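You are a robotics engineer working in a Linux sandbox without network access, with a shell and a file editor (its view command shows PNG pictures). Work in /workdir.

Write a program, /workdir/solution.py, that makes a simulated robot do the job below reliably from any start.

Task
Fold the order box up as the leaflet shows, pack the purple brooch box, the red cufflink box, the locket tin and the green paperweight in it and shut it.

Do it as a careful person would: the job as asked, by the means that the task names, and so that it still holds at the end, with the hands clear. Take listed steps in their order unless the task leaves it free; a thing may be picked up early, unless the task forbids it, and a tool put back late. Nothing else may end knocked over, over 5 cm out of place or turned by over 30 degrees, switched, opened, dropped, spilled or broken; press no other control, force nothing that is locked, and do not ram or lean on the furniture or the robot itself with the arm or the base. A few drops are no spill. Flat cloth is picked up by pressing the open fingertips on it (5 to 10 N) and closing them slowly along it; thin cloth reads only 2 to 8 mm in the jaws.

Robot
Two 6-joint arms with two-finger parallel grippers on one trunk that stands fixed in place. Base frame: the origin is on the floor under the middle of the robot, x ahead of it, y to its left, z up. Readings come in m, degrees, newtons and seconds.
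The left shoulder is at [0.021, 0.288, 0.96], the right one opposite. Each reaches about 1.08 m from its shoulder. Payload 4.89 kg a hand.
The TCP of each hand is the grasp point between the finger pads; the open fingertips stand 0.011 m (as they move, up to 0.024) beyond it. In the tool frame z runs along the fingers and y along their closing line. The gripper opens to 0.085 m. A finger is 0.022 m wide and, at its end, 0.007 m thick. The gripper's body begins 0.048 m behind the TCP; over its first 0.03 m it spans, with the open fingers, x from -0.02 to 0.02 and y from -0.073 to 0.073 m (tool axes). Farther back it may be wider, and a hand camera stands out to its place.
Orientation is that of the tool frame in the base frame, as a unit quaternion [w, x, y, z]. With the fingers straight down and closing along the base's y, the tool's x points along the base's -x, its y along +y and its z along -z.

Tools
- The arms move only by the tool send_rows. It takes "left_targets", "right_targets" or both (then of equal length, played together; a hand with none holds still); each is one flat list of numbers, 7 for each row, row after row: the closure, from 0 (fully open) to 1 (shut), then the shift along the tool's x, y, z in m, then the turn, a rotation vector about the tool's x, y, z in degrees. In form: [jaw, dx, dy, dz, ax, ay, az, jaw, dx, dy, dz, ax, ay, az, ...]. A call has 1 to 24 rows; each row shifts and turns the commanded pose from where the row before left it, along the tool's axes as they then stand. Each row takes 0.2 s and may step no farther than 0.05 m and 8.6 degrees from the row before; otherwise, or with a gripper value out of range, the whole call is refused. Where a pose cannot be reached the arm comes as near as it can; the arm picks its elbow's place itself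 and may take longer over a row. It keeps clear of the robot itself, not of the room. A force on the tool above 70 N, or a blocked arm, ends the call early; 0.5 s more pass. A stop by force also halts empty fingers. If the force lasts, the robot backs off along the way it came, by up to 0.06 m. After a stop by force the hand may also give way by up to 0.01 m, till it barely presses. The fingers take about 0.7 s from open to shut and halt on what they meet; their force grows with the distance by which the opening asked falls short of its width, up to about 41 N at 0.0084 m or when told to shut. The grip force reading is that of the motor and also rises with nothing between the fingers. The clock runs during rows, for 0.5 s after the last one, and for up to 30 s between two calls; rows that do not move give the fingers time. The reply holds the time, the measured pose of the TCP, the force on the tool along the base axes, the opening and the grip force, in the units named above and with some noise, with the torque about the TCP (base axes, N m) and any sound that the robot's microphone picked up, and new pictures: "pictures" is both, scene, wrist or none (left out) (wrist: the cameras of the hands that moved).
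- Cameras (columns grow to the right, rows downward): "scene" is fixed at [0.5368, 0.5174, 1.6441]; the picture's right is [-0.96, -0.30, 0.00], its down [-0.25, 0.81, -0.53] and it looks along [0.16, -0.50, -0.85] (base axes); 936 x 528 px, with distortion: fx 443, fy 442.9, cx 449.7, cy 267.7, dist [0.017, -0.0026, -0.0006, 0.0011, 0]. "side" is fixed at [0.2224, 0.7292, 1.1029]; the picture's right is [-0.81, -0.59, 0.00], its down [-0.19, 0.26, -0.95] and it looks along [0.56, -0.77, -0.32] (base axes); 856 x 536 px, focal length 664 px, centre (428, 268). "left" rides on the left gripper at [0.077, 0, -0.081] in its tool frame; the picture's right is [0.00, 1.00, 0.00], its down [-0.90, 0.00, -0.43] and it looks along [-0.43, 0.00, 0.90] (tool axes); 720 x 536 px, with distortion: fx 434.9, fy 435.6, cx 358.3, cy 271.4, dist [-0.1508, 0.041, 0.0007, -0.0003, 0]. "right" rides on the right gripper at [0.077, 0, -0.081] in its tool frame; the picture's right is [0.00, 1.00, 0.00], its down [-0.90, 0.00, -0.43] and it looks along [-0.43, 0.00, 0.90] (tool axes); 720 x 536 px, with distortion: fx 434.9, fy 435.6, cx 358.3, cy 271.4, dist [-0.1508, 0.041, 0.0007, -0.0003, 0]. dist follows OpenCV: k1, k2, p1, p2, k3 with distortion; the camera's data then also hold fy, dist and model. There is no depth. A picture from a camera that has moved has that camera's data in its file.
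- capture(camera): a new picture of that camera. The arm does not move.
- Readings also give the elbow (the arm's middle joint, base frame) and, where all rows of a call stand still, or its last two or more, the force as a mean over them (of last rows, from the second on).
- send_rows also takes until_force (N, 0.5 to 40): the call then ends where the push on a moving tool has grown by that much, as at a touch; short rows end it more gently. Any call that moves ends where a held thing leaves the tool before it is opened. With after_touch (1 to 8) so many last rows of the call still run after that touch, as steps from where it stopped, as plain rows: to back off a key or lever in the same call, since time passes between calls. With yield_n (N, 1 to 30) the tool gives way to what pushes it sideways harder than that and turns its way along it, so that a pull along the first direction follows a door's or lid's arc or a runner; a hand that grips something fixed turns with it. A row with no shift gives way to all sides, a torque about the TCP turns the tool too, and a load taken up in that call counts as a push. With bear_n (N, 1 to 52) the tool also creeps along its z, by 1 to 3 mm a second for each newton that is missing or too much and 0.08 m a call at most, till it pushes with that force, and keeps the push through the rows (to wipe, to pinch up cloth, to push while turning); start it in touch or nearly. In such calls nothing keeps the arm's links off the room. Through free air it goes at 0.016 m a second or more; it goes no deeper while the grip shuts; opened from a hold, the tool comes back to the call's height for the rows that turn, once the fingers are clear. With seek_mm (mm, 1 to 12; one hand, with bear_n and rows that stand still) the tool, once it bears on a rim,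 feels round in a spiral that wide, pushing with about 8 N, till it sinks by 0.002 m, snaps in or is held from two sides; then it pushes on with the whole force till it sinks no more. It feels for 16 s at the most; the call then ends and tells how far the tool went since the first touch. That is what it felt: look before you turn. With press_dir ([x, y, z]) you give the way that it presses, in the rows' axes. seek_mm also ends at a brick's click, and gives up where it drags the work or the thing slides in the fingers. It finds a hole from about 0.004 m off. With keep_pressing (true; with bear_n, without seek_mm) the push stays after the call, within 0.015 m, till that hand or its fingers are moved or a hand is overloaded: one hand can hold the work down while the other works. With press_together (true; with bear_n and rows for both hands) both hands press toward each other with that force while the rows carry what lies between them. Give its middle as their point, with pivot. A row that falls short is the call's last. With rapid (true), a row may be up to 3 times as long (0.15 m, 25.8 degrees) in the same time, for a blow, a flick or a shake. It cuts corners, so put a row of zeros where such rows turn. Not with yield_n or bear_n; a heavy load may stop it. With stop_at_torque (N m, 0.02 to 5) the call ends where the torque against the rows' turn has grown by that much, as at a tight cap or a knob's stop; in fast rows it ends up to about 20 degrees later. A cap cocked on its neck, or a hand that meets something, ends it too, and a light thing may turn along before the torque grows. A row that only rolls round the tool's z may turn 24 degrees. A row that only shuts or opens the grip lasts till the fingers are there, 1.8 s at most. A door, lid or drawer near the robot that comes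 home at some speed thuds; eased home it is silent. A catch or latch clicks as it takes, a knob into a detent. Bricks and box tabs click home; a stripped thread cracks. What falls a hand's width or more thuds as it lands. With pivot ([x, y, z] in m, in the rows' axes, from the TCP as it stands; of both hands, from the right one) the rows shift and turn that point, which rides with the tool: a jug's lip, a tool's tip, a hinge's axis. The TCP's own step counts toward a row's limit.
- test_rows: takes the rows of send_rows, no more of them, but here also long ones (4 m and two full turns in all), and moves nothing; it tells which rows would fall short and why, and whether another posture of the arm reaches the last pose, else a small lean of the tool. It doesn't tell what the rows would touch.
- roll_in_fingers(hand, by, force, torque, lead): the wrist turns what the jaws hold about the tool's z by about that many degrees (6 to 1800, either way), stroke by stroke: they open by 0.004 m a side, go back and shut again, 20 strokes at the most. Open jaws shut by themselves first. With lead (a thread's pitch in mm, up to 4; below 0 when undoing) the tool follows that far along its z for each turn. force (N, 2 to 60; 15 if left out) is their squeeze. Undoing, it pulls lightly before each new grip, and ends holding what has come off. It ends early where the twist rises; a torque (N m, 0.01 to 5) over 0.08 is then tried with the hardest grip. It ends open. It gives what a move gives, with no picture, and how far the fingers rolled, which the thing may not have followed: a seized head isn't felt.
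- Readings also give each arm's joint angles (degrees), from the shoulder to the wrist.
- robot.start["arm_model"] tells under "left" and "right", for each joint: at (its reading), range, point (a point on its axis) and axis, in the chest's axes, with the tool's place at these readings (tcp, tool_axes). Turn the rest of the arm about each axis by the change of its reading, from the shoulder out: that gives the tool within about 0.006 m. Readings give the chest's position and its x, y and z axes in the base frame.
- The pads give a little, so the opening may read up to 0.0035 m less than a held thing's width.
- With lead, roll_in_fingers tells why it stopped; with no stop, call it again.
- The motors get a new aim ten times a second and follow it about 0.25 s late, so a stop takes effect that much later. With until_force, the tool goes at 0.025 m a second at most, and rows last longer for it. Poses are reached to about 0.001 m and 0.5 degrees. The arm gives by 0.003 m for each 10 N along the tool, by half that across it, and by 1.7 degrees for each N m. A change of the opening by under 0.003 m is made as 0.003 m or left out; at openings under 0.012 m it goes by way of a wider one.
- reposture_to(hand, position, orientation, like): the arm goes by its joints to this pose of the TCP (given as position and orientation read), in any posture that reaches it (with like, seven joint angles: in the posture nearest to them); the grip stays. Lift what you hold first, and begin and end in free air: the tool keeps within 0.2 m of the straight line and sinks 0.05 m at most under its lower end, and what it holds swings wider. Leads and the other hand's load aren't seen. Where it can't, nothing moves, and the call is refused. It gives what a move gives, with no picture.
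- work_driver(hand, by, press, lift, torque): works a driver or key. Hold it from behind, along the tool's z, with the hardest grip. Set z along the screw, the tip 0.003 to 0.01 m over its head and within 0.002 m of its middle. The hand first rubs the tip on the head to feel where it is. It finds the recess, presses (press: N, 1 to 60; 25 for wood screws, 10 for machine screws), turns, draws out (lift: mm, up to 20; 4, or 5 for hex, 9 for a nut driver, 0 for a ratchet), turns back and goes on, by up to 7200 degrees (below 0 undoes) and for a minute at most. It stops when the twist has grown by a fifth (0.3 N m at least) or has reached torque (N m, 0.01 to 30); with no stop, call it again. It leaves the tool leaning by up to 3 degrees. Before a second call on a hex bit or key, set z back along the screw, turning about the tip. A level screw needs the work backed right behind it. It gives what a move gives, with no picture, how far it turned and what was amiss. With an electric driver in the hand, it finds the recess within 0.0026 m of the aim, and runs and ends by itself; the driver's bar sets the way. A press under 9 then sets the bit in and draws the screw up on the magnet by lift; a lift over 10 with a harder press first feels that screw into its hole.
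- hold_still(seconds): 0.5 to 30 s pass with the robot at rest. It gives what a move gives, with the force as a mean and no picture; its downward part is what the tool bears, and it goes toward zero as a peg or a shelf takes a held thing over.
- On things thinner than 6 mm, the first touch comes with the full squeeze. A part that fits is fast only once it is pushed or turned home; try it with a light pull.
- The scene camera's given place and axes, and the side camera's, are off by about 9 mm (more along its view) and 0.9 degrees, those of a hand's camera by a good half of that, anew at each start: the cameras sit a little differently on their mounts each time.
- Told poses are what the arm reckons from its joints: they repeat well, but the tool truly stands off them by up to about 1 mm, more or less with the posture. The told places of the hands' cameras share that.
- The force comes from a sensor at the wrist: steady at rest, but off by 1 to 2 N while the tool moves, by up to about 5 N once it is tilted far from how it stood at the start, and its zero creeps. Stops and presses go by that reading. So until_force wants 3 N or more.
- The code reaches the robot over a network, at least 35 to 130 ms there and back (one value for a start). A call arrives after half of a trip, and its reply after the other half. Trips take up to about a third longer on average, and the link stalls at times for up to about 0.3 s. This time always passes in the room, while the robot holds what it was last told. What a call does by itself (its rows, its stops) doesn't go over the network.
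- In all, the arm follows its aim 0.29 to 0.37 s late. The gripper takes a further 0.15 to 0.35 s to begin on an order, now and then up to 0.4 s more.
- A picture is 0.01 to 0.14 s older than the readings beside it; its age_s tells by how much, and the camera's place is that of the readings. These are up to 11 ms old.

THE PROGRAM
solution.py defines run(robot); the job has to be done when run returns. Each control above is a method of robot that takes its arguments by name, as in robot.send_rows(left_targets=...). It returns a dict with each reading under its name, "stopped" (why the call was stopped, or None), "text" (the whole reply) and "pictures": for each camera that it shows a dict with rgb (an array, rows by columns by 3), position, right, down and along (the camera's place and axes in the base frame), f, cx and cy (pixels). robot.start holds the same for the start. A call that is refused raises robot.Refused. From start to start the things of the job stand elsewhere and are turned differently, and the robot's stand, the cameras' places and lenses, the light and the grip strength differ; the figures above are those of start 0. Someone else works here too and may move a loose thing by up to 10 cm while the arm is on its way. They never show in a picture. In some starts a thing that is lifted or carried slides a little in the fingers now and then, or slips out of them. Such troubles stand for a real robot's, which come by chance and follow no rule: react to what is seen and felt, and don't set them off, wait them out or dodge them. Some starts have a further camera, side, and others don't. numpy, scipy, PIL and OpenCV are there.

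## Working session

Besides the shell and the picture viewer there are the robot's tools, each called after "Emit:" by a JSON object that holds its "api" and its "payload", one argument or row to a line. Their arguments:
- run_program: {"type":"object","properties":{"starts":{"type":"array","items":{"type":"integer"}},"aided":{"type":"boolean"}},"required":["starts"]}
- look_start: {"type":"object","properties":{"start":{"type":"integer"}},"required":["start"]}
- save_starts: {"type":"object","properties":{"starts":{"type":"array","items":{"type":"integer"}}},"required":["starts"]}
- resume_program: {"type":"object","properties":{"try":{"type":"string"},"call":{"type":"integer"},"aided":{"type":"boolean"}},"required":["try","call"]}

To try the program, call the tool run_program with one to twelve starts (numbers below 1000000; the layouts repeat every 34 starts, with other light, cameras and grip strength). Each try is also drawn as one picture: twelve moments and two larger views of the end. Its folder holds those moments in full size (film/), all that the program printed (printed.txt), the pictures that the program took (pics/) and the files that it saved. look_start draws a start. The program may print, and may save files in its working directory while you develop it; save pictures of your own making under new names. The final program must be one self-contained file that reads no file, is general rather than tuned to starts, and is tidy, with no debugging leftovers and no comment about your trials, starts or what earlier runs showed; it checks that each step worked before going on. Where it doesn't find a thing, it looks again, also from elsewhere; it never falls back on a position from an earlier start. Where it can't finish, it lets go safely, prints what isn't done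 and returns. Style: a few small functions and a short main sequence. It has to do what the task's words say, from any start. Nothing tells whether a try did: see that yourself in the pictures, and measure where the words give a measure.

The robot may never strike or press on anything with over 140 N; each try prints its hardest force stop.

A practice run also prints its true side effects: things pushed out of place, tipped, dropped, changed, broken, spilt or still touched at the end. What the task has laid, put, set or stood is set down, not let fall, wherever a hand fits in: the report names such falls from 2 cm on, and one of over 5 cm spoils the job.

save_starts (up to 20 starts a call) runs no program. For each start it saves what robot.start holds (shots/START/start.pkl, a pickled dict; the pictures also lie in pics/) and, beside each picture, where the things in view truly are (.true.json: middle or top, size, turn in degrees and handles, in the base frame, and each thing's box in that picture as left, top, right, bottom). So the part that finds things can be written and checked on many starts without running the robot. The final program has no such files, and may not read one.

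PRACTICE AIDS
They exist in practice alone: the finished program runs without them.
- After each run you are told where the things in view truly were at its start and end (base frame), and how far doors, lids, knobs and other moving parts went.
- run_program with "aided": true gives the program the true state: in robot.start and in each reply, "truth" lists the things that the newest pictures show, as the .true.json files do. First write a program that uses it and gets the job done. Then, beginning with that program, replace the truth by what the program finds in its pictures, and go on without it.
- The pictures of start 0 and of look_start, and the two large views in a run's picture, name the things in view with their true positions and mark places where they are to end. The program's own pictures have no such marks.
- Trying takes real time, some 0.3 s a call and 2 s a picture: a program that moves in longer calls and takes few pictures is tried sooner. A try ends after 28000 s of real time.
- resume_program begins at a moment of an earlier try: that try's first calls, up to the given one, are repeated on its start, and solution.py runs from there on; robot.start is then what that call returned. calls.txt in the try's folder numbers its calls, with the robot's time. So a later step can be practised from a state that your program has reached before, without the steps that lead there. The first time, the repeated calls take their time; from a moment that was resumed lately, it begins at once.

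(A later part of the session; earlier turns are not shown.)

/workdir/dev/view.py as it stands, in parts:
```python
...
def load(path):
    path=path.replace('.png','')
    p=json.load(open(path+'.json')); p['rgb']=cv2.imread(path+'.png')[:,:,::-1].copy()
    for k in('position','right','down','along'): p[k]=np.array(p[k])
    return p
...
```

```bash
cd /workdir; cat dev/vis0.py; cat /tmp/t1.py; cat dev/kin.py dev/view.py dev/lay.py; cat dev/mv2.py
```

```text
import numpy as np, cv2
from scipy.ndimage import map_coordinates
from scipy.optimize import least_squares
from scipy.spatial.transform import Rotation as Rot
from base0 import *
TABLE=0.74
Z=np.array([0,0,1.])
def mirrored(half): return half+[(-u,v) for u,v in half[::-1]]
# name: (parent, point on hinge, outward direction, outline)
PANELS={'floor':(None,(0,0),(0,1),mirrored([(94.5,-86.6),(94.5,86.6)])),
 'front':('floor',(0,-86.6),(0,-1),mirrored([(96,-86.6),(96,-135.5)])),
 'rim':('front',(0,-135.5),(0,-1),mirrored([(93,-135.5),(93,-142.3)])),
 'inner':('rim',(0,-142.3),(0,-1),mirrored([(93,-142.3),(89.5,-189.5),(70,-189.5),(68,-192),(37,-192),(35,-189.5)])),
 'back':('floor',(0,86.6),(0,1),mirrored([(95,86.6),(95,135.6)])),
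 'lid':('back',(0,135.6),(0,1),mirrored([(90.5,135.6),(90.5,298.7)])),
 'flap':('lid',(0,298.7),(0,1),mirrored([(87,298.7),(75,339.7)]))}
for name,s in (('near',-1),('far',1)):
    flip=lambda pts:[(s*u,v) for u,v in pts]
    PANELS[name+' side']=('floor',(s*94.5,0),(s,0),flip([(94.5,-83.2),(144,-83.2),(144,83.2),(94.5,83.2)]))
    PANELS[name+' front ear']=(name+' side',(0,-83.2),(0,-1),flip([(97,-83.2),(142,-83.2),(142,-125),(128,-142),(97,-142)]))
    PANELS[name+' back ear']=(name+' side',(0,83.2),(0,1),flip([(97,83.2),(142,83.2),(142,122),(128,138),(97,138)]))
    PANELS[name+' wing']=('lid',(s*90,0),(s,0),flip([(90+d,135.6+t) for t,d in((4,0),(8,13),(14,21),(30,33),(48,41),(137,41),(153,0))]))
def placements(pose,angles):
    out={None:(rot(Z,pose[2]),np.array([pose[0],pose[1],TABLE+0.0015]))}
    for name,(parent,point,way,_) in PANELS.items():
        R,t=out[parent]; Q=rot(np.cross([*way,0],Z),angles.get(name,0)); p=np.array([*point,0])/1000
        out[name]=R@Q,t+R@(p-Q@p)
    return out
def dense(poly,step=5):
    poly=np.array(poly,float); out=[]
    for a,b in zip(poly,np.roll(poly,-1,0)):
        n=int(np.ceil(np.linalg.norm(b-a)/step)); out+=[a+(b-a)*i/n for i in range(n)]
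    return np.c_[out,np.zeros(len(out))]/1000
OUTLINES={n:dense(p[3]) for n,p in PANELS.items()}
def faces(pose,angles,eye):
    out=[]
    for name,(R,t) in placements(pose,angles).items():
        if name:
            P=OUTLINES[name]@R.T+t
            out.append(P+R[:,2]*0.0015*np.sign((eye-P[0])@R[:,2]))
    return out
def corrected(pic,c):
    A=np.array([pic['right'],pic['down'],pic['along']]).T; B=A@Rot.from_rotvec(c[3:],degrees=True).as_matrix()
    return {**pic,'position':pic['position']+A@c[:3]/1000,'right':B[:,0],'down':B[:,1],'along':B[:,2]}
def colours(pic):
    hsv=cv2.cvtColor(pic['rgb'].astype(np.float32)/255,cv2.COLOR_RGB2HSV); return cv2.split(hsv)
def card_masks(pic):
    h,s,v=colours(pic)
    teal=((h>150)&(h<205)&(s>0.3)&(v>0.04)).astype(np.uint8)
    k=np.ones((5,5),np.uint8)
    teal=cv2.morphologyEx(cv2.morphologyEx(teal,cv2.MORPH_OPEN,k[:3,:3]),cv2.MORPH_CLOSE,k)
    wood=((h>10)&(h<55)&(s>0.3)&(v>0.1)).astype(np.uint8)&(1-teal)
    return teal,wood
def signed(mask):
    d=lambda m:cv2.distanceTransform(m,cv2.DIST_L2,cv2.DIST_MASK_PRECISE)
    return d(1-mask)-d(mask)+mask-0.5
def sample(im,uv,outside=0): return map_coordinates(im,uv[:,::-1].T,order=1,cval=outside)
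def drawn(pic,polys):
    m=np.zeros(pic['rgb'].shape[:2],np.uint8)
    for P in polys: cv2.fillPoly(m,[np.round(np.clip(project(pic,P),-3000,3000)*16).astype(np.int32)],1,shift=4)
    return cv2.morphologyEx(m,cv2.MORPH_CLOSE,np.ones((5,5),np.uint8))
import sys,pickle,json; sys.path.insert(0,'/workdir/dev')
from vis0 import *
from view import ortho
ims=[]
for i in (3,13):
    s=pickle.load(open(f'/workdir/shots/{i}/start.pkl','rb')); pic=s['pictures']['left']
    t=[x for x in json.load(open(f'/workdir/shots/{i}/pics/000_scene.true.json'))['things'] if x['name']=='order box'][0]
    pose=[*t['centre'][:2],t['yaw']]
    teal,wood=card_masks(pic); sd=signed(teal); known=cv2.dilate(wood,np.ones((9,9),np.uint8)).astype(float)
    c=np.zeros(6)
    for sc in (6,2,1,0.7):
        q=corrected(pic,c); F=faces(pose,{},q['position']); P=np.vstack(F); uv=project(q,P)
        keep=(sample(signed(drawn(q,F)),uv,-9)>-1.3)&((sample(known,uv)>0.5)|(sc>3))
        r=least_squares(lambda c:np.r_[sample(sd,project(corrected(pic,c),P[keep])),c[:3]/20,c[3:]/2],c,loss='cauchy',f_scale=sc,diff_step=None,x_scale=[5]*3+[.5]*3); c=r.x
    print(c.round(2),keep.sum(),np.median(np.abs(r.fun)))
    q=corrected(pic,c); res=0.0003
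    im=ortho(q,pose[:2],pose[2],0.743,ur=(-0.16,0.16),vr=(-0.21,0.36),res=res,grid=False)
    for n,p in PANELS.items():
        pts=np.array(p[3])/1000; cv2.polylines(im,[np.round(np.c_[pts[:,1]+0.21,pts[:,0]+0.16]/res*16).astype(np.int32)],True,(0,0,255),1,shift=4)
    ims.append(im)
cv2.imwrite('/tmp/s.png',ims[1])
import pickle,sys
sys.path.insert(0,'/workdir/dev')
from base0 import *
S0=pickle.load(open('/workdir/shots/0/start.pkl','rb'))
AM=S0['arm_model']; CH=np.array([0,0,0.96])
J=[0,1,3,4,5,6]
def fk(h,q):
    m=AM[h]; R=np.eye(3); t=np.zeros(3); pts=[]; axs=[]
    for k,j in enumerate(J):
        p=np.array(m['point'][j]); a=unit(m['axis'][j])
        pts.append(R@p+t+CH); axs.append(R@a)
        Q=Rot.from_rotvec(a*np.radians(q[k]-m['at'][j])).as_matrix()
        t=R@(p-Q@p)+t; R=R@Q
    return R@np.array(m['tcp'])+t+CH,R@np.array(m['tool_axes']).T,np.array(pts),np.array(axs)
def home(h): return np.array([AM[h]['at'][j] for j in J])
def ik(h,p,R,q=None,it=60):
    q=home(h) if q is None else np.array(q,float)
    lo,hi=np.array([AM[h]['range'][j] for j in J]).T
    for i in range(it):
        P,Q,pts,axs=fk(h,q)
        e=np.r_[p-P,0.3*Rot.from_matrix(R@Q.T).as_rotvec()]
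        if np.linalg.norm(e)<2e-4: break
        Jm=np.vstack([np.cross(axs,P-pts).T,0.3*axs.T])
        dq=np.degrees(Jm.T@np.linalg.solve(Jm@Jm.T+2e-4*np.eye(6),e)); dq*=min(1,15/np.abs(dq).max())
        q=np.clip(q+dq,lo,hi); q[2]=max(q[2],4)
    return q,np.linalg.norm(e)
if __name__=='__main__':
    print(fk('left',[-6.8,19.6,113.7,133.3,90.2,-6.8])[:2]); print(fk('right',[12.9,55.3,47.0,141.4,98.4,10.2])[0])
    for h in('left','right'):
      for tilt in (0,20,40):
        out=[]
        for y in np.arange(-0.1,0.65,0.1):
            base=np.array([0.06,0.42 if h=='left' else -0.42,0]); best=0
            R=frame([0,(-1 if h=='left' else 1)*np.sin(np.radians(tilt)),-np.cos(np.radians(tilt))],[0,1,0]); q=None
            for x in np.arange(0.5,1.15,0.01):
                q,e=ik(h,np.array([x,y,0.75])-R[:,2]*0.024,R,q)
                if e<1e-3 and q[2]>15: best=x
                else: break
            out.append('%.1f:%.2f'%(y,best))
        print(h,tilt,*out)
import json,sys,glob,os
sys.path.insert(0,'/workdir/dev')
from base0 import *
def load(path):
    path=path.replace('.png','')
    p=json.load(open(path+'.json')); p['rgb']=cv2.imread(path+'.png')[:,:,::-1].copy()
    for k in('position','right','down','along'): p[k]=np.array(p[k])
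    return p
def ortho(pic,c,yaw,z,ur=(-0.17,0.17),vr=(-0.22,0.37),res=0.0003,grid=True):
    # columns: v (box y), rows: u (box x)
    u=np.arange(ur[0],ur[1],res); v=np.arange(vr[0],vr[1],res)
    V,U=np.meshgrid(v,u); R=rot([0,0,1],yaw)
    P=np.stack([U,V,0*U],-1).reshape(-1,3)@R.T+[c[0],c[1],z]
    uv=project(pic,P).reshape(*U.shape,2).astype(np.float32)
    im=cv2.remap(pic['rgb'][:,:,::-1],uv[...,0],uv[...,1],cv2.INTER_CUBIC).copy()
    if grid:
        for k in range(int(np.ceil(vr[0]*100)),int(vr[1]*100)+1):
            x=int(round((k/100-vr[0])/res))
            for m in range(int(np.ceil(ur[0]*100)),int(ur[1]*100)+1):
                y=int(round((m/100-ur[0])/res)); cv2.circle(im,(x,y),1,(0,0,255) if k%5==0 or m%5==0 else (255,255,255),-1)
                if k==int(np.ceil(vr[0]*100)) and m%2==0: cv2.putText(im,str(m*10),(2,y+4),0,0.45,(0,255,255),1)
            if k%2==0: cv2.putText(im,str(k*10),(x-12,12),0,0.45,(0,255,255),1)
    return im
import json,glob,sys
from view import *
P=np.load('poses.npy')
L={}
for s in range(34):
    seen={}
    for f in glob.glob(f'/workdir/shots/{s}/pics/*.true.json'):
        for t in json.load(open(f))['things']: seen[t['name']]=t
    it={k:seen[k] for k in('purple brooch box','red cufflink box','locket tin','green paperweight') if k in seen}
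    L[s]=dict(pose=P[s],items=it,tray=seen.get('brown project board'))
if __name__=='__main__':
  for s in range(34):
    l=L[s]; t=l['tray']
    if t: 
        c=np.array(t['centre'][:2]); R=rot([0,0,1],t['yaw'])[:2,:2]
        C=c+np.array([[1,1],[1,-1],[-1,1],[-1,-1]])*0.095@R.T; k=C[:,1].argmax()
        ts='tray %.2f %.2f yaw %4.0f top corner %.2f %.3f minx %.2f'%(*c,t['yaw'],*C[k],C[:,0].min())
    else: ts='items mean '+str(np.round(np.mean([i['centre'][:2] for i in l['items'].values()],0),2))+str(len(l['items']))
    print(s,'%.3f %.3f %4.0f'%(l['pose'][0],l['pose'][1],np.degrees(l['pose'][2])),ts)
HANDS=('left','right')
Z=np.array([0,0,1.])
def tip_len(gap): return -0.0327+np.sqrt(0.0572**2-(gap/2000-0.0057)**2)
np.set_printoptions(suppress=True)
def log(*a):
    with open('log.txt','a') as f: print(*a,file=f)
class Frame:
    def __init__(s,x,y,yaw): s.c=np.array([x,y,0.74]); s.yaw=yaw; s.B=rot(Z,yaw)
    def __call__(s,u,v,z): return s.c+s.B@np.array([u,v,z])/1000
    def inv(s,p): return s.B.T@(np.array(p)-s.c)*1000
    def tool(s,psi=0,lean=0,toward=-90):
        t=np.radians(toward)
        return s.B@rot([-np.sin(t),np.cos(t),0],lean)@rot(Z,psi)@DOWN
    def tip(s,u,v,z,R,gap=0): return (s(u,v,z)-R[:,2]*tip_len(gap),R,gap)
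class Bot:
    def __init__(s,robot):
        s.r=robot; s.last=robot.start; s.W=Frame(0,0,0)
        if 'left_position' not in s.last: s.last=robot.hold_still(seconds=0.5)
        s.cmd={h:s.pose(h) for h in HANDS}
        s.gap={h:float(np.clip(s.last[h+'_finger_gap']*1000,0,85)) for h in HANDS}
        for h in HANDS:
            if s.gap[h]<3: s.gap[h]=0.
    def note(s,r):
        if 'left_position' in r: s.last=r
        return r
    def pose(s,h): return np.array(s.last[h+'_position']),quat_R(s.last[h+'_orientation'])
    def tip(s,h):
        p,R=s.pose(h); return p+R[:,2]*tip_len(min(85,s.last[h+'_finger_gap']*1000))
    def force(s,h): return np.array(s.last.get(h+'_mean force',s.last[h+'_force']))
    def steps(s,h,way,step):
        p0,R0=s.cmd[h]; out=[]
        for w in way:
            p,R,gap=w[:3]; st=(w[3] if len(w)>3 else step)/1000
            rv=Rot.from_matrix(R0.T@R).as_rotvec()
            n=int(max(1,np.ceil(np.linalg.norm(p-p0)/st-1e-6),np.ceil(np.degrees(np.linalg.norm(rv))/8.4)))
            out+=[(p0+(p-p0)*(i+1)/n,R0@Rot.from_rotvec(rv*(i+1)/n).as_matrix(),gap) for i in range(n)]
            p0,R0=p,R
        return out
    def move(s,step=45,tag='',**kw):
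        for attempt in range(1):
            ways={h:s.steps(h,kw.pop(h),step) for h in HANDS if h in kw}
        n=max(map(len,ways.values()))
        for h in ways: ways[h]+=ways[h][-1:]*(n-len(ways[h]))
        i=0; tries=0
        while i<n:
            rows={}
            for h in ways:
                rows[h]=[]
                for p,R,gap in ways[h][i:i+24]:
                    p0,R0=s.cmd[h]
                    rows[h]+=[1-gap/85,*(R0.T@(p-p0)),*Rot.from_matrix(R0.T@R).as_rotvec(degrees=True)]
                    s.cmd[h]=(p,R); s.gap[h]=gap
            s.note(s.r.send_rows(**{h+'_targets':[float(x) for x in rows[h]] for h in rows},pictures='none',**kw))
            stop=s.last['stopped'] or ('out of reach' in s.last['text'] and 'OUT OF REACH')
            for h in ways:
                if np.linalg.norm(s.force(h))<3.5 and s.last[h+'_grip_force']<1e9 and s.tip(h)[2]>0.745: s.cmd[h]=(s.pose(h)[0],s.cmd[h][1])
            if stop or 'bear_n' in kw:
                for h in ways: s.cmd[h]=s.pose(h)
            if stop and 'left the tool' in stop and tries<3:
                tries+=1; k=i+int(re.search(r'row (\d+)',stop).group(1))-1
                ways={h:s.steps(h,ways[h][k:],49) for h in ways}; n=max(map(len,ways.values())); i=0
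                for h in ways: ways[h]+=ways[h][-1:]*(n-len(ways[h]))
                continue
            if stop and 'until_force' not in kw: log('!!!!',s.last['text'][-400:]); raise RuntimeError(stop)
            if stop: break
            i+=24
        for h in ways:
            p,R=s.pose(h)
            log('%6.1f'%s.last['clock'],tag,h[0],'tip',np.round(s.W.inv(s.tip(h)),1),'err',np.round(s.W.B.T@(p-ways[h][-1][0])*1000,1),'a%.1f'%np.degrees(Rot.from_matrix(R.T@ways[h][-1][1]).magnitude()),'F',np.round(s.W.B.T@s.force(h),1),'g%.1f'%(1000*s.last[h+'_finger_gap']),(stop or '')[:70],s.extra())
        return s.last
    def extra(s):
        known=('clock','left_','right_','chest','left joints','right joints','stopped')
        return ' | '.join(l for l in s.last['text'].split('\n') if not l.startswith(known))[:300]
    def wait(s,sec):
        s.note(s.r.hold_still(seconds=sec))
    def look(s,cam='side',tag=''):
        r=s.r.capture(camera=cam); s.note(r)
        seen={t['name'].replace('order box ',''):t for t in r.get('truth') or []}
        b=seen.get('order box')
        short=lambda k:''.join(w[0] for w in k.split())
        log('   SNAP',cam,tag,b and (np.round(s.W.inv(b['centre']),0).tolist(),float(round(b['yaw']-s.W.yaw,1)),b['tilt']),' '.join('%s=%.0f'%(short(k),t['now']) for k,t in sorted(seen.items()) if 'now' in t and abs(t['now'])>0.7))
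        return seen
PIV={'order box':(0,0),'left side':(-94.5,0),'right side':(94.5,0),'front wall':(0,-86.6),'back wall':(0,86.6)}
def tlocate(b,cams=('side',)):
    seen={}
    for cam in cams: seen.update(b.look(cam))
    piv=dict(PIV); flat=lambda n:n in seen and abs(seen[n]['now'])<2
    if flat('back wall'):
        piv['lid']=(0,135.6)
        if flat('lid'): piv['lid flap']=(0,298.7)
    if flat('front wall'): piv['wall top']=(0,-135.5)
    A=[];Y=[]
    for n,(u,v) in piv.items():
        if n in seen:
            p=seen[n].get('pivot',seen[n]['centre']); A+=[[1,0,u/1e3,-v/1e3],[0,1,v/1e3,u/1e3]]; Y+=p[:2]
    for n,t in seen.items():
        if n in('back wall','lid','lid flap','front wall','wall top','inner wall'):
            a=np.array(t['axis'][:2]); sg=1 if n in('back wall','lid','lid flap') else -1
            A+=[[0,0,.1,0],[0,0,0,.1]]; Y+=list(sg*a*.1); break
    x,y,cs,sn=np.linalg.lstsq(np.array(A),np.array(Y),rcond=None)[0]
    b.W=Frame(x,y,np.degrees(np.arctan2(sn,cs))); b.seen=seen
    log('   LOC %.4f %.4f %.1f'%(x,y,b.W.yaw),len(A)//2)
    return b.W
import re
```

```bash
cd /workdir; ls runs/032_start35 runs/032_start35/pics; cat runs/032_start35/log.txt; cat runs/032_start35/truth_004_left.json | head -c 5000; cat runs/032_start35/pics/*scene.json | head -c 1500
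```

```text
runs/032_start35:
calls.txt
film
film.png
log.txt
pics
printed.txt
solution.py
truth_001_scene.json
truth_002_left.json
truth_003_right.json
truth_004_left.json
truth_005_left.json
truth_006_left.json
truth_007_scene.json
truth_008_right.json
truth_009_right.json
truth_010_right.json
truth_011_right.json
truth_012_right.json
truth_013_right.json
truth_014_right.json
truth_015_right.json

runs/032_start35/pics:
000_left.json
000_left.png
000_right.json
000_right.png
000_scene.json
000_scene.png
000_side.json
000_side.png
002_scene.json
002_scene.png
003_left.json
003_left.png
004_right.json
004_right.png
006_left.json
006_left.png
009_left.json
009_left.png
012_left.json
012_left.png
014_scene.json
014_scene.png
016_right.json
016_right.png
019_right.json
019_right.png
021_right.json
021_right.png
023_right.json
023_right.png
026_right.json
026_right.png
028_right.json
028_right.png
030_right.json
030_right.png
033_right.json
033_right.png
   SNAP 1 scene ([0.755, 0.154, 0.741], -21.0, 0) 
   SNAP 2 left ([0.755, 0.154, 0.741], -21.0, 0) 
   SNAP 3 right ([0.755, 0.154, 0.741], -21.0, 0) 
   4.3 run l tip [731.6 227.6 307.9] err [-0.4  0.4  0.3] a0.3 F [-0.7 -0.3  0. ] g0.0  
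   4.3 run r tip [ 559.9 -420.3  260.5] err [-0.1 -0.3  0.5] a0.2 F [ 0.5  0.1 -0.6] g0.0  
   SNAP 4 left ([0.755, 0.154, 0.741], -21.0, 0) 
   7.2 run l tip [782.2 227.2 290.1] err [-0.7  0.3 -0.4] a0.3 F [-0.2 -0.2 -0.2] g84.9  
   SNAP 5 left ([0.755, 0.154, 0.741], -21.0, 0) 
  12.3 run l tip [761.5 171.  224.4] err [-0.2 -0.5 -0.3] a0.1 F [ 0.2 -0.1  0. ] g84.9  
   SNAP 6 left ([0.755, 0.154, 0.741], -21.0, 0) 
  15.8 run l tip [558.6 519.2 260.3] err [-1.4 -0.8  0.3] a0.5 F [ 0.7 -0.5  0.2] g0.0  
   SNAP 7 scene ([0.755, 0.154, 0.741], -21.0, 0) 
  19.6 run r tip [741.4  26.2 280.7] err [ 0.7 -1.3  0.1] a0.2 F [ 0.7 -0.5 -0.3] g84.9  
   SNAP 8 right ([0.755, 0.154, 0.741], -21.0, 0) 
  23.3 run r tip [708.4  47.4 230.8] err [ 0.1 -0.5  0.1] a0.3 F [ 0.6 -0.4 -0.1] g84.9  
   SNAP 9 right ([0.755, 0.154, 0.741], -21.0, 0) 
  25.2 run r tip [ 754.3 -184.4  225.1] err [ 0.  -0.4  0.4] a0.3 F [-0.1  0.3 -0.3] g84.9  
   SNAP 10 right ([0.755, 0.154, 0.741], -21.0, 0) 
  28.1 run r tip [ 773.6 -203.5  224.6] err [ 0.6 -0.8 -0.1] a0.2 F [ 0.  -0.2 -0.7] g84.9  
   SNAP 11 right ([0.755, 0.154, 0.741], -21.0, 0) 
  29.5 run r tip [ 744.8 -241.2  110.6] err [-0.2 -0.2  0.6] a0.2 F [-0.1 -0.1  0. ] g84.9  
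   SNAP 12 right ([0.755, 0.154, 0.741], -21.0, 0) 
  31.2 run r tip [ 801.6 -126.8  109.7] err [ 0.6  0.2 -0.3] a0.3 F [-0.1 -0.5 -0.5] g84.9  
   SNAP 13 right ([0.755, 0.154, 0.741], -21.0, 0) 
  33.1 run r tip [ 716.9 -155.8  110.4] err [0.9 0.2 0.4] a0.2 F [ 0.  -0.3 -0.4] g84.9  
   SNAP 14 right ([0.755, 0.154, 0.741], -21.0, 0) 
  35.3 run r tip [ 830.  -211.4  110.5] err [0.  0.6 0.5] a0.2 F [ 0.2  0.  -0.7] g84.9  
   SNAP 15 right ([0.755, 0.154, 0.741], -21.0, 0) 
[{"name": "order box", "centre": [0.755, 0.154, 0.741], "size": [0.189, 0.173, 0.003], "yaw": -21.0, "tilt": 0, "foot_top_z": [0.74, 0.743]}, {"name": "purple brooch box", "centre": [0.745, -0.241, 0.762], "size": [0.052, 0.052, 0.02], "yaw": 113.0, "tilt": 0, "foot_top_z": [0.752, 0.772]}, {"name": "order box inside", "top": [0.755, 0.155, 0.743], "size": [0.162, 0.136], "yaw": -21.0}, {"name": "red cufflink box", "centre": [0.801, -0.127, 0.762], "size": [0.054, 0.04, 0.02], "yaw": 103.0, "tilt": 0, "foot_top_z": [0.752, 0.772]}, {"name": "locket tin", "centre": [0.716, -0.156, 0.761], "size": [0.049, 0.049, 0.019], "yaw": 109.0, "tilt": 0, "foot_top_z": [0.752, 0.771]}, {"name": "green paperweight", "centre": [0.83, -0.212, 0.762], "size": [0.046, 0.046, 0.021], "yaw": 109.0, "tilt": 0, "foot_top_z": [0.752, 0.773]}, {"name": "order box back wall", "centre": [0.794, 0.258, 0.741], "moves": "turns", "axis": [0.93, -0.36, 0.0], "pivot": [0.786, 0.235, 0.741], "now": -0.0, "shut_open": [90.0, 0.0]}, {"name": "order box left back ear", "centre": [0.683, 0.299, 0.741], "handles": [[0.7, 0.316, 0.741]], "moves": "turns", "axis": [0.93, -0.36, 0.0], "pivot": [0.673, 0.274, 0.741], "now": 0.0, "shut_open": [90.0, 0.0]}, {"name": "order box left side", "centre": [0.643, 0.196, 0.741], "moves": "turns", "axis":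 [0.36, 0.93, 0.0], "pivot": [0.666, 0.187, 0.741], "now": 0.0, "shut_open": [90.0, 0.0]}, {"name": "order box lid", "centre": [0.832, 0.357, 0.741], "moves": "turns", "axis": [0.93, -0.36, 0.0], "pivot": [0.803, 0.28, 0.741], "now": 0.0, "shut_open": [90.0, 0.0]}, {"name": "order box left lid wing", "centre": [0.731, 0.399, 0.741], "handles": [[0.722, 0.414, 0.741]], "moves": "turns", "axis": [0.36, 0.93, 0.0], "pivot": [0.748, 0.389, 0.741], "now": 0.0, "shut_open": [90.0, 0.0]}, {"name": "order box right back ear", "centre": [0.905, 0.215, 0.741], "handles": [[0.909, 0.236, 0.741]], "moves": "turns", "axis": [0.93, -0.36, 0.0], "pivot": [0.896, 0.189, 0.741], "now": 0.0, "shut_open": [90.0, 0.0]}, {"name": "order box right side", "centre": [0.866, 0.111, 0.741], "moves": "turns", "axis": [-0.36, -0.93, 0.0], "pivot": [0.843, 0.12, 0.741], "now": 0.0, "shut_open": [90.0, 0.0]}, {"name": "order box front wall", "centre": [0.715, 0.05, 0.741], "moves": "turns", "axis": [-0.93, 0.36, 0.0], "pivot": [0.724, 0.073, 0.741], "now": -0.0, "shut_open": [90.0, 0.0]}, {"name": "order box left front ear", "centre": [0.604, 0.091, 0.741], "handles": [[0.605, 0.066, 0.741]], "moves": "turns", "axis": [-0.93, 0.36, 0.0], "pivot": [0.613, 0.119, 0.741], "now": -0.0, "shut_open": [90.0, 0.0]}, {"name": "order box wall top", "centre": [0.705, 0.024, 0.741], "moves": "turns", "axis": [-0.93, 0.36, 0.0], "pivot": [0.707, 0.027, 0.741], "now": -0.0, "shut_open": [90.0, 0.0]}]{"position": [0.4564, 0.6297, 1.5714], "right": [-0.8396, -0.5431, 0.0], "down": [-0.4215, 0.6516, -0.6306], "along": [0.3425, -0.5295, -0.7761], "f": 522.0, "cx": 449.7, "cy": 267.7, "fy": 521.9, "dist": [0.017, -0.0026, -0.0006, 0.0011, 0], "model": "radial", "age_s": 0.121}{"position": [0.4564, 0.6297, 1.5714], "right":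 [-0.8396, -0.5431, 0.0], "down": [-0.4215, 0.6516, -0.6306], "along": [0.3425, -0.5295, -0.7761], "f": 522.0, "cx": 449.7, "cy": 267.7, "fy": 521.9, "dist": [0.017, -0.0026, -0.0006, 0.0011, 0], "model": "radial", "age_s": 0.098}{"position": [0.4564, 0.6297, 1.5714], "right": [-0.8396, -0.5431, 0.0], "down": [-0.4215, 0.6516, -0.6306], "along": [0.3425, -0.5295, -0.7761], "f": 522.0, "cx": 449.7, "cy": 267.7, "fy": 521.9, "dist": [0.017, -0.0026, -0.0006, 0.0011, 0], "model": "radial", "age_s": 0.069}
```

View /workdir/start0/pics/000_scene.png

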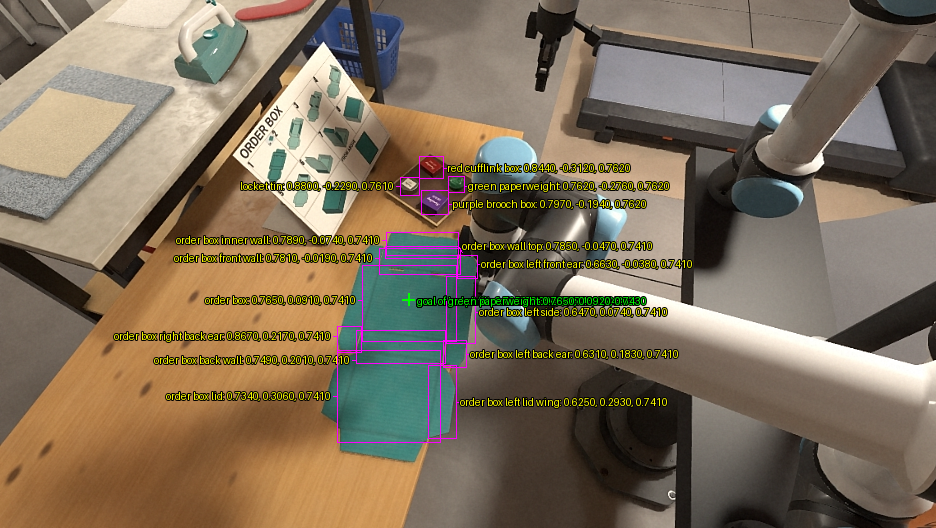

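```bash
cd /workdir; cat dev/sheet.py dev/lg; python3 - <<'E'
import cv2,glob,numpy as np
rows=[]
for s in (35,43,49,62):
    fs=sorted(glob.glob(f'runs/032_start{s}/pics/*.png'))
    fs=[f for f in fs if '/000_' not in f]
    ims=[cv2.resize(cv2.imread(f),(360,240)) for f in fs]
    rows.append(np.hstack([ims[i] for i in (0,3,4,5,7)]))
cv2.imwrite('/tmp/s.png',np.vstack(rows))
E
```

```text
import sys,glob,cv2,numpy as np
# usage: sheet.py rundir cam x0 y0 x1 y1 cols scale [ids]
d,cam=sys.argv[1:3]; x0,y0,x1,y1,cols=map(int,sys.argv[3:8]); sc=float(sys.argv[8])
if d=='last': d=sorted(glob.glob('/workdir/runs/*'))[-1]
fs=sorted(glob.glob(f'{d}/pics/*_{cam}.png'))
if len(sys.argv)>9:
    a=sys.argv[9]
    if ':' in a: fs=eval('fs[%s]'%a)
    else: fs=[f for f in fs if int(f.split('/')[-1].split('_')[0]) in list(map(int,a.split(',')))]
ims=[]
for f in fs:
    im=cv2.imread(f)[y0:y1,x0:x1]; im=cv2.resize(im,None,fx=sc,fy=sc,interpolation=cv2.INTER_CUBIC)
    im=(255*(im/255.)**0.7).astype(np.uint8)
    cv2.putText(im,f.split('/')[-1][:-4],(3,15),0,0.5,(0,255,255),1); ims.append(im)
while len(ims)%cols: ims.append(ims[0]*0)
cv2.imwrite('/tmp/s.png',np.vstack([np.hstack(ims[i:i+cols]) for i in range(0,len(ims),cols)]))
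print(len(fs))
#!/bin/bash
cd /workdir/runs; d=$(ls -d * | tail -1); echo $d; sed -E 's/ +/ /g; s/\[ /[/g; s/ \]/]/g' $d/log.txt | grep -E "${1:-.}" | cut -c1-${2:-170}; date
```

View /tmp/s.png

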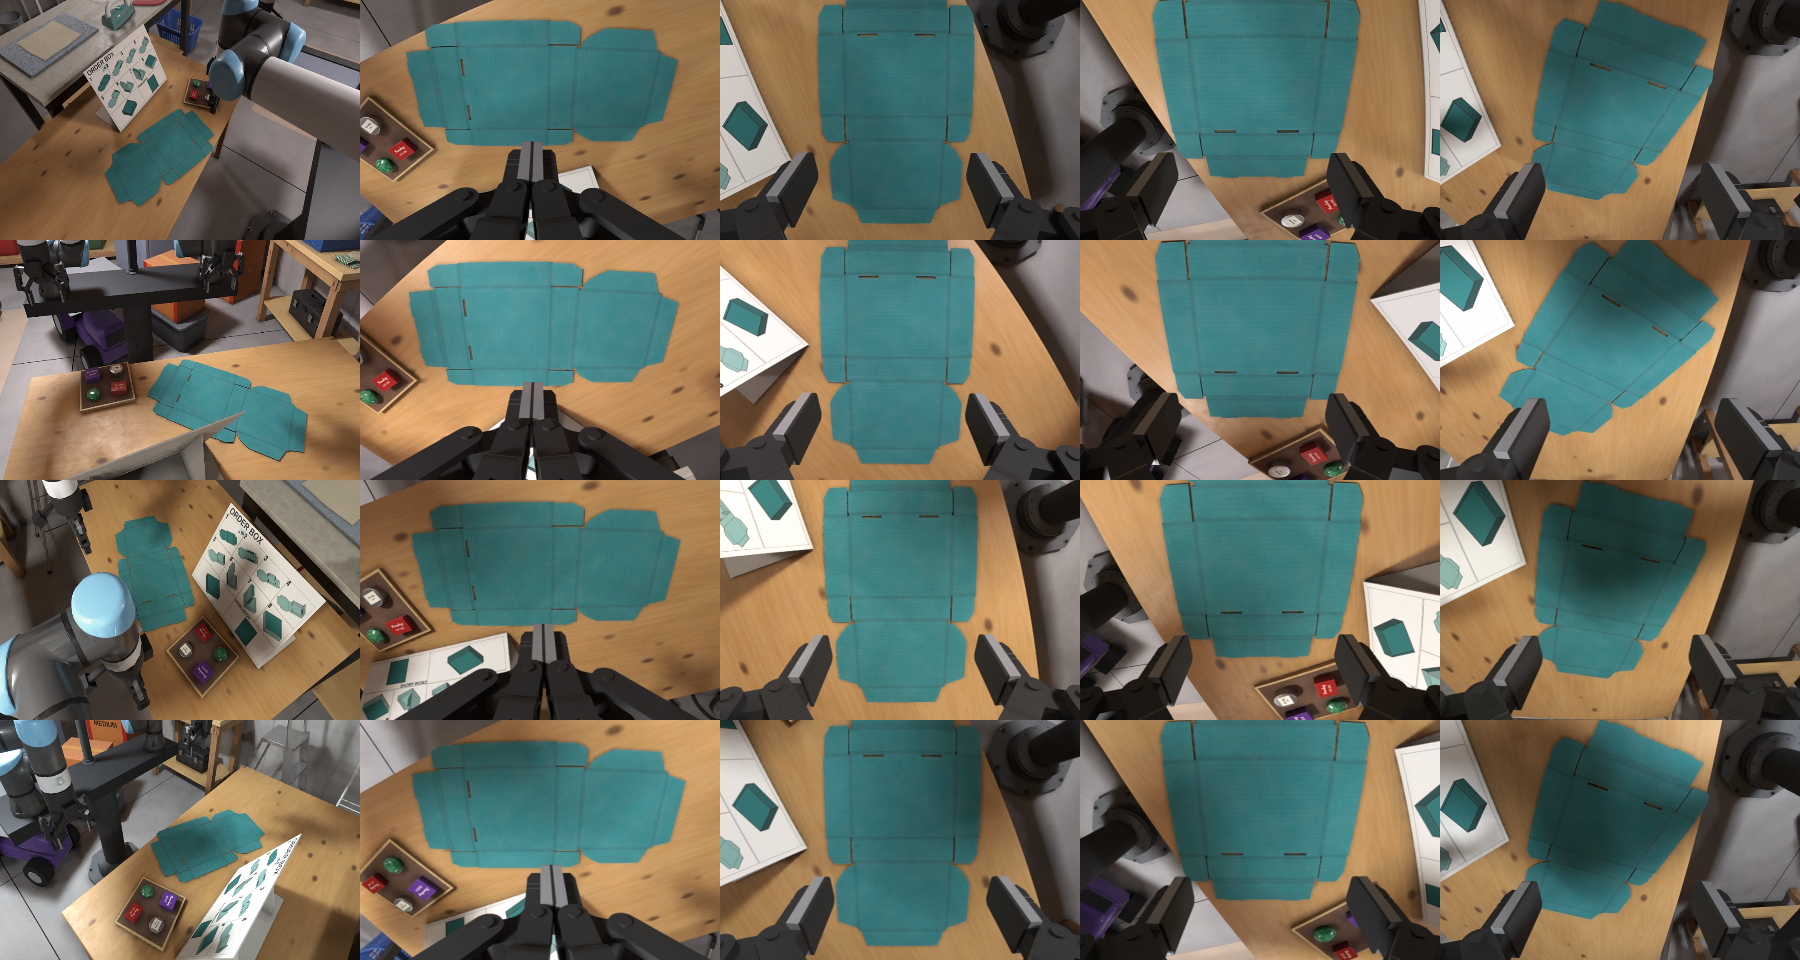

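View /workdir/start0/pics/000_side.png

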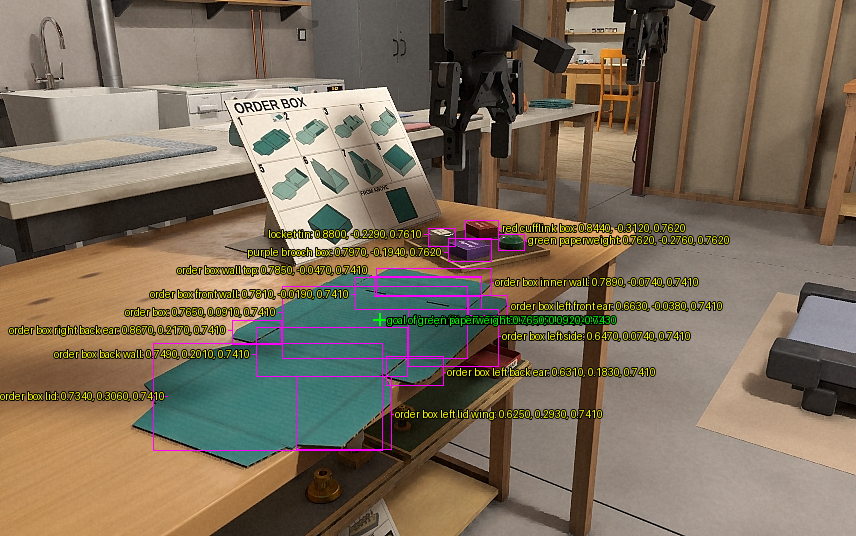

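```bash
cd /workdir; ls runs/003_start0/pics runs/004_start0/pics | head -40; python3 - <<'E'
import cv2,numpy as np
im=cv2.imread('runs/032_start49/pics/002_scene.png')
print(im.shape)
src=np.float32([[597,50],[848,268],[672,418],[497,215]])
M=cv2.getPerspectiveTransform(src,np.float32([[0,0],[1200,0],[1200,900],[0,900]]))
cv2.imwrite('/tmp/s.png',cv2.warpPerspective(im,M,(1200,900),flags=cv2.INTER_CUBIC))
E
```

```text
runs/003_start0/pics:
000_left.json
000_left.png
000_right.json
000_right.png
000_scene.json
000_scene.png
000_side.json
000_side.png
002_right.json
002_right.png
005_right.json
005_right.png
007_right.json
007_right.png
009_right.json
009_right.png
012_right.json
012_right.png
014_right.json
014_right.png
018_left.json
018_left.png
020_left.json
020_left.png
022_left.json
022_left.png
023_scene.json
023_scene.png
028_side.json
028_side.png
029_left.json
029_left.png
032_side.json
032_side.png
033_left.json
033_left.png
037_side.json
037_side.png
038_left.json
(528, 936, 3)
```

View /tmp/s.png

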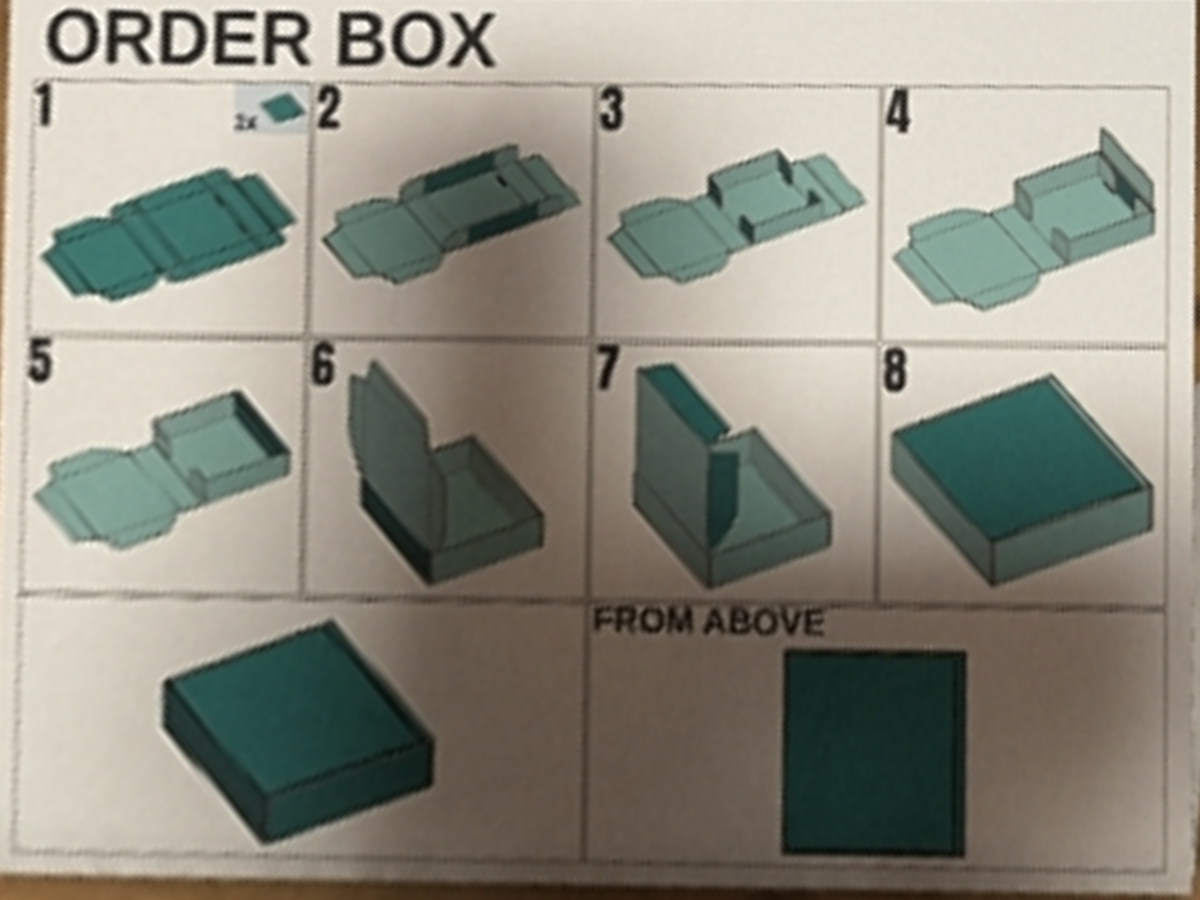

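```bash
cd /workdir; python3 - <<'E'
import cv2,glob,numpy as np,json
rows=[]
for s in (35,41,43,45,62):
    fs=sorted(glob.glob(f'runs/032_start{s}/pics/*.png'))
    fs=[f for f in fs if '/000_' not in f]
    ims=[cv2.resize(cv2.imread(f),(360,268),interpolation=cv2.INTER_AREA) for f in fs]
    rows.append(np.hstack([ims[i] for i in (9,11,12,13,14)]))
cv2.imwrite('/tmp/s.png',np.vstack(rows))
for d in sorted(glob.glob('runs/032_*')):
    seen={}
    for f in sorted(glob.glob(d+'/truth_*')):
        for t in json.load(open(f)):
            if 'centre' in t and 'moves' not in t:
                n=t['name']
                if n in seen and np.linalg.norm(np.subtract(seen[n],t['centre']))>0.002: print(d,f[-18:],n,seen[n],t['centre'])
                seen[n]=t['centre']
print(seen)
E
```

```text
{'order box': [0.754, 0.015, 0.741], 'purple brooch box': [0.848, -0.267, 0.762], 'red cufflink box': [0.789, -0.379, 0.762], 'locket tin': [0.875, -0.353, 0.761], 'green paperweight': [0.762, -0.293, 0.762], 'brown project board': [0.818, -0.323, 0.746], 'box leaflet': [1.067, -0.164, 0.873]}
```

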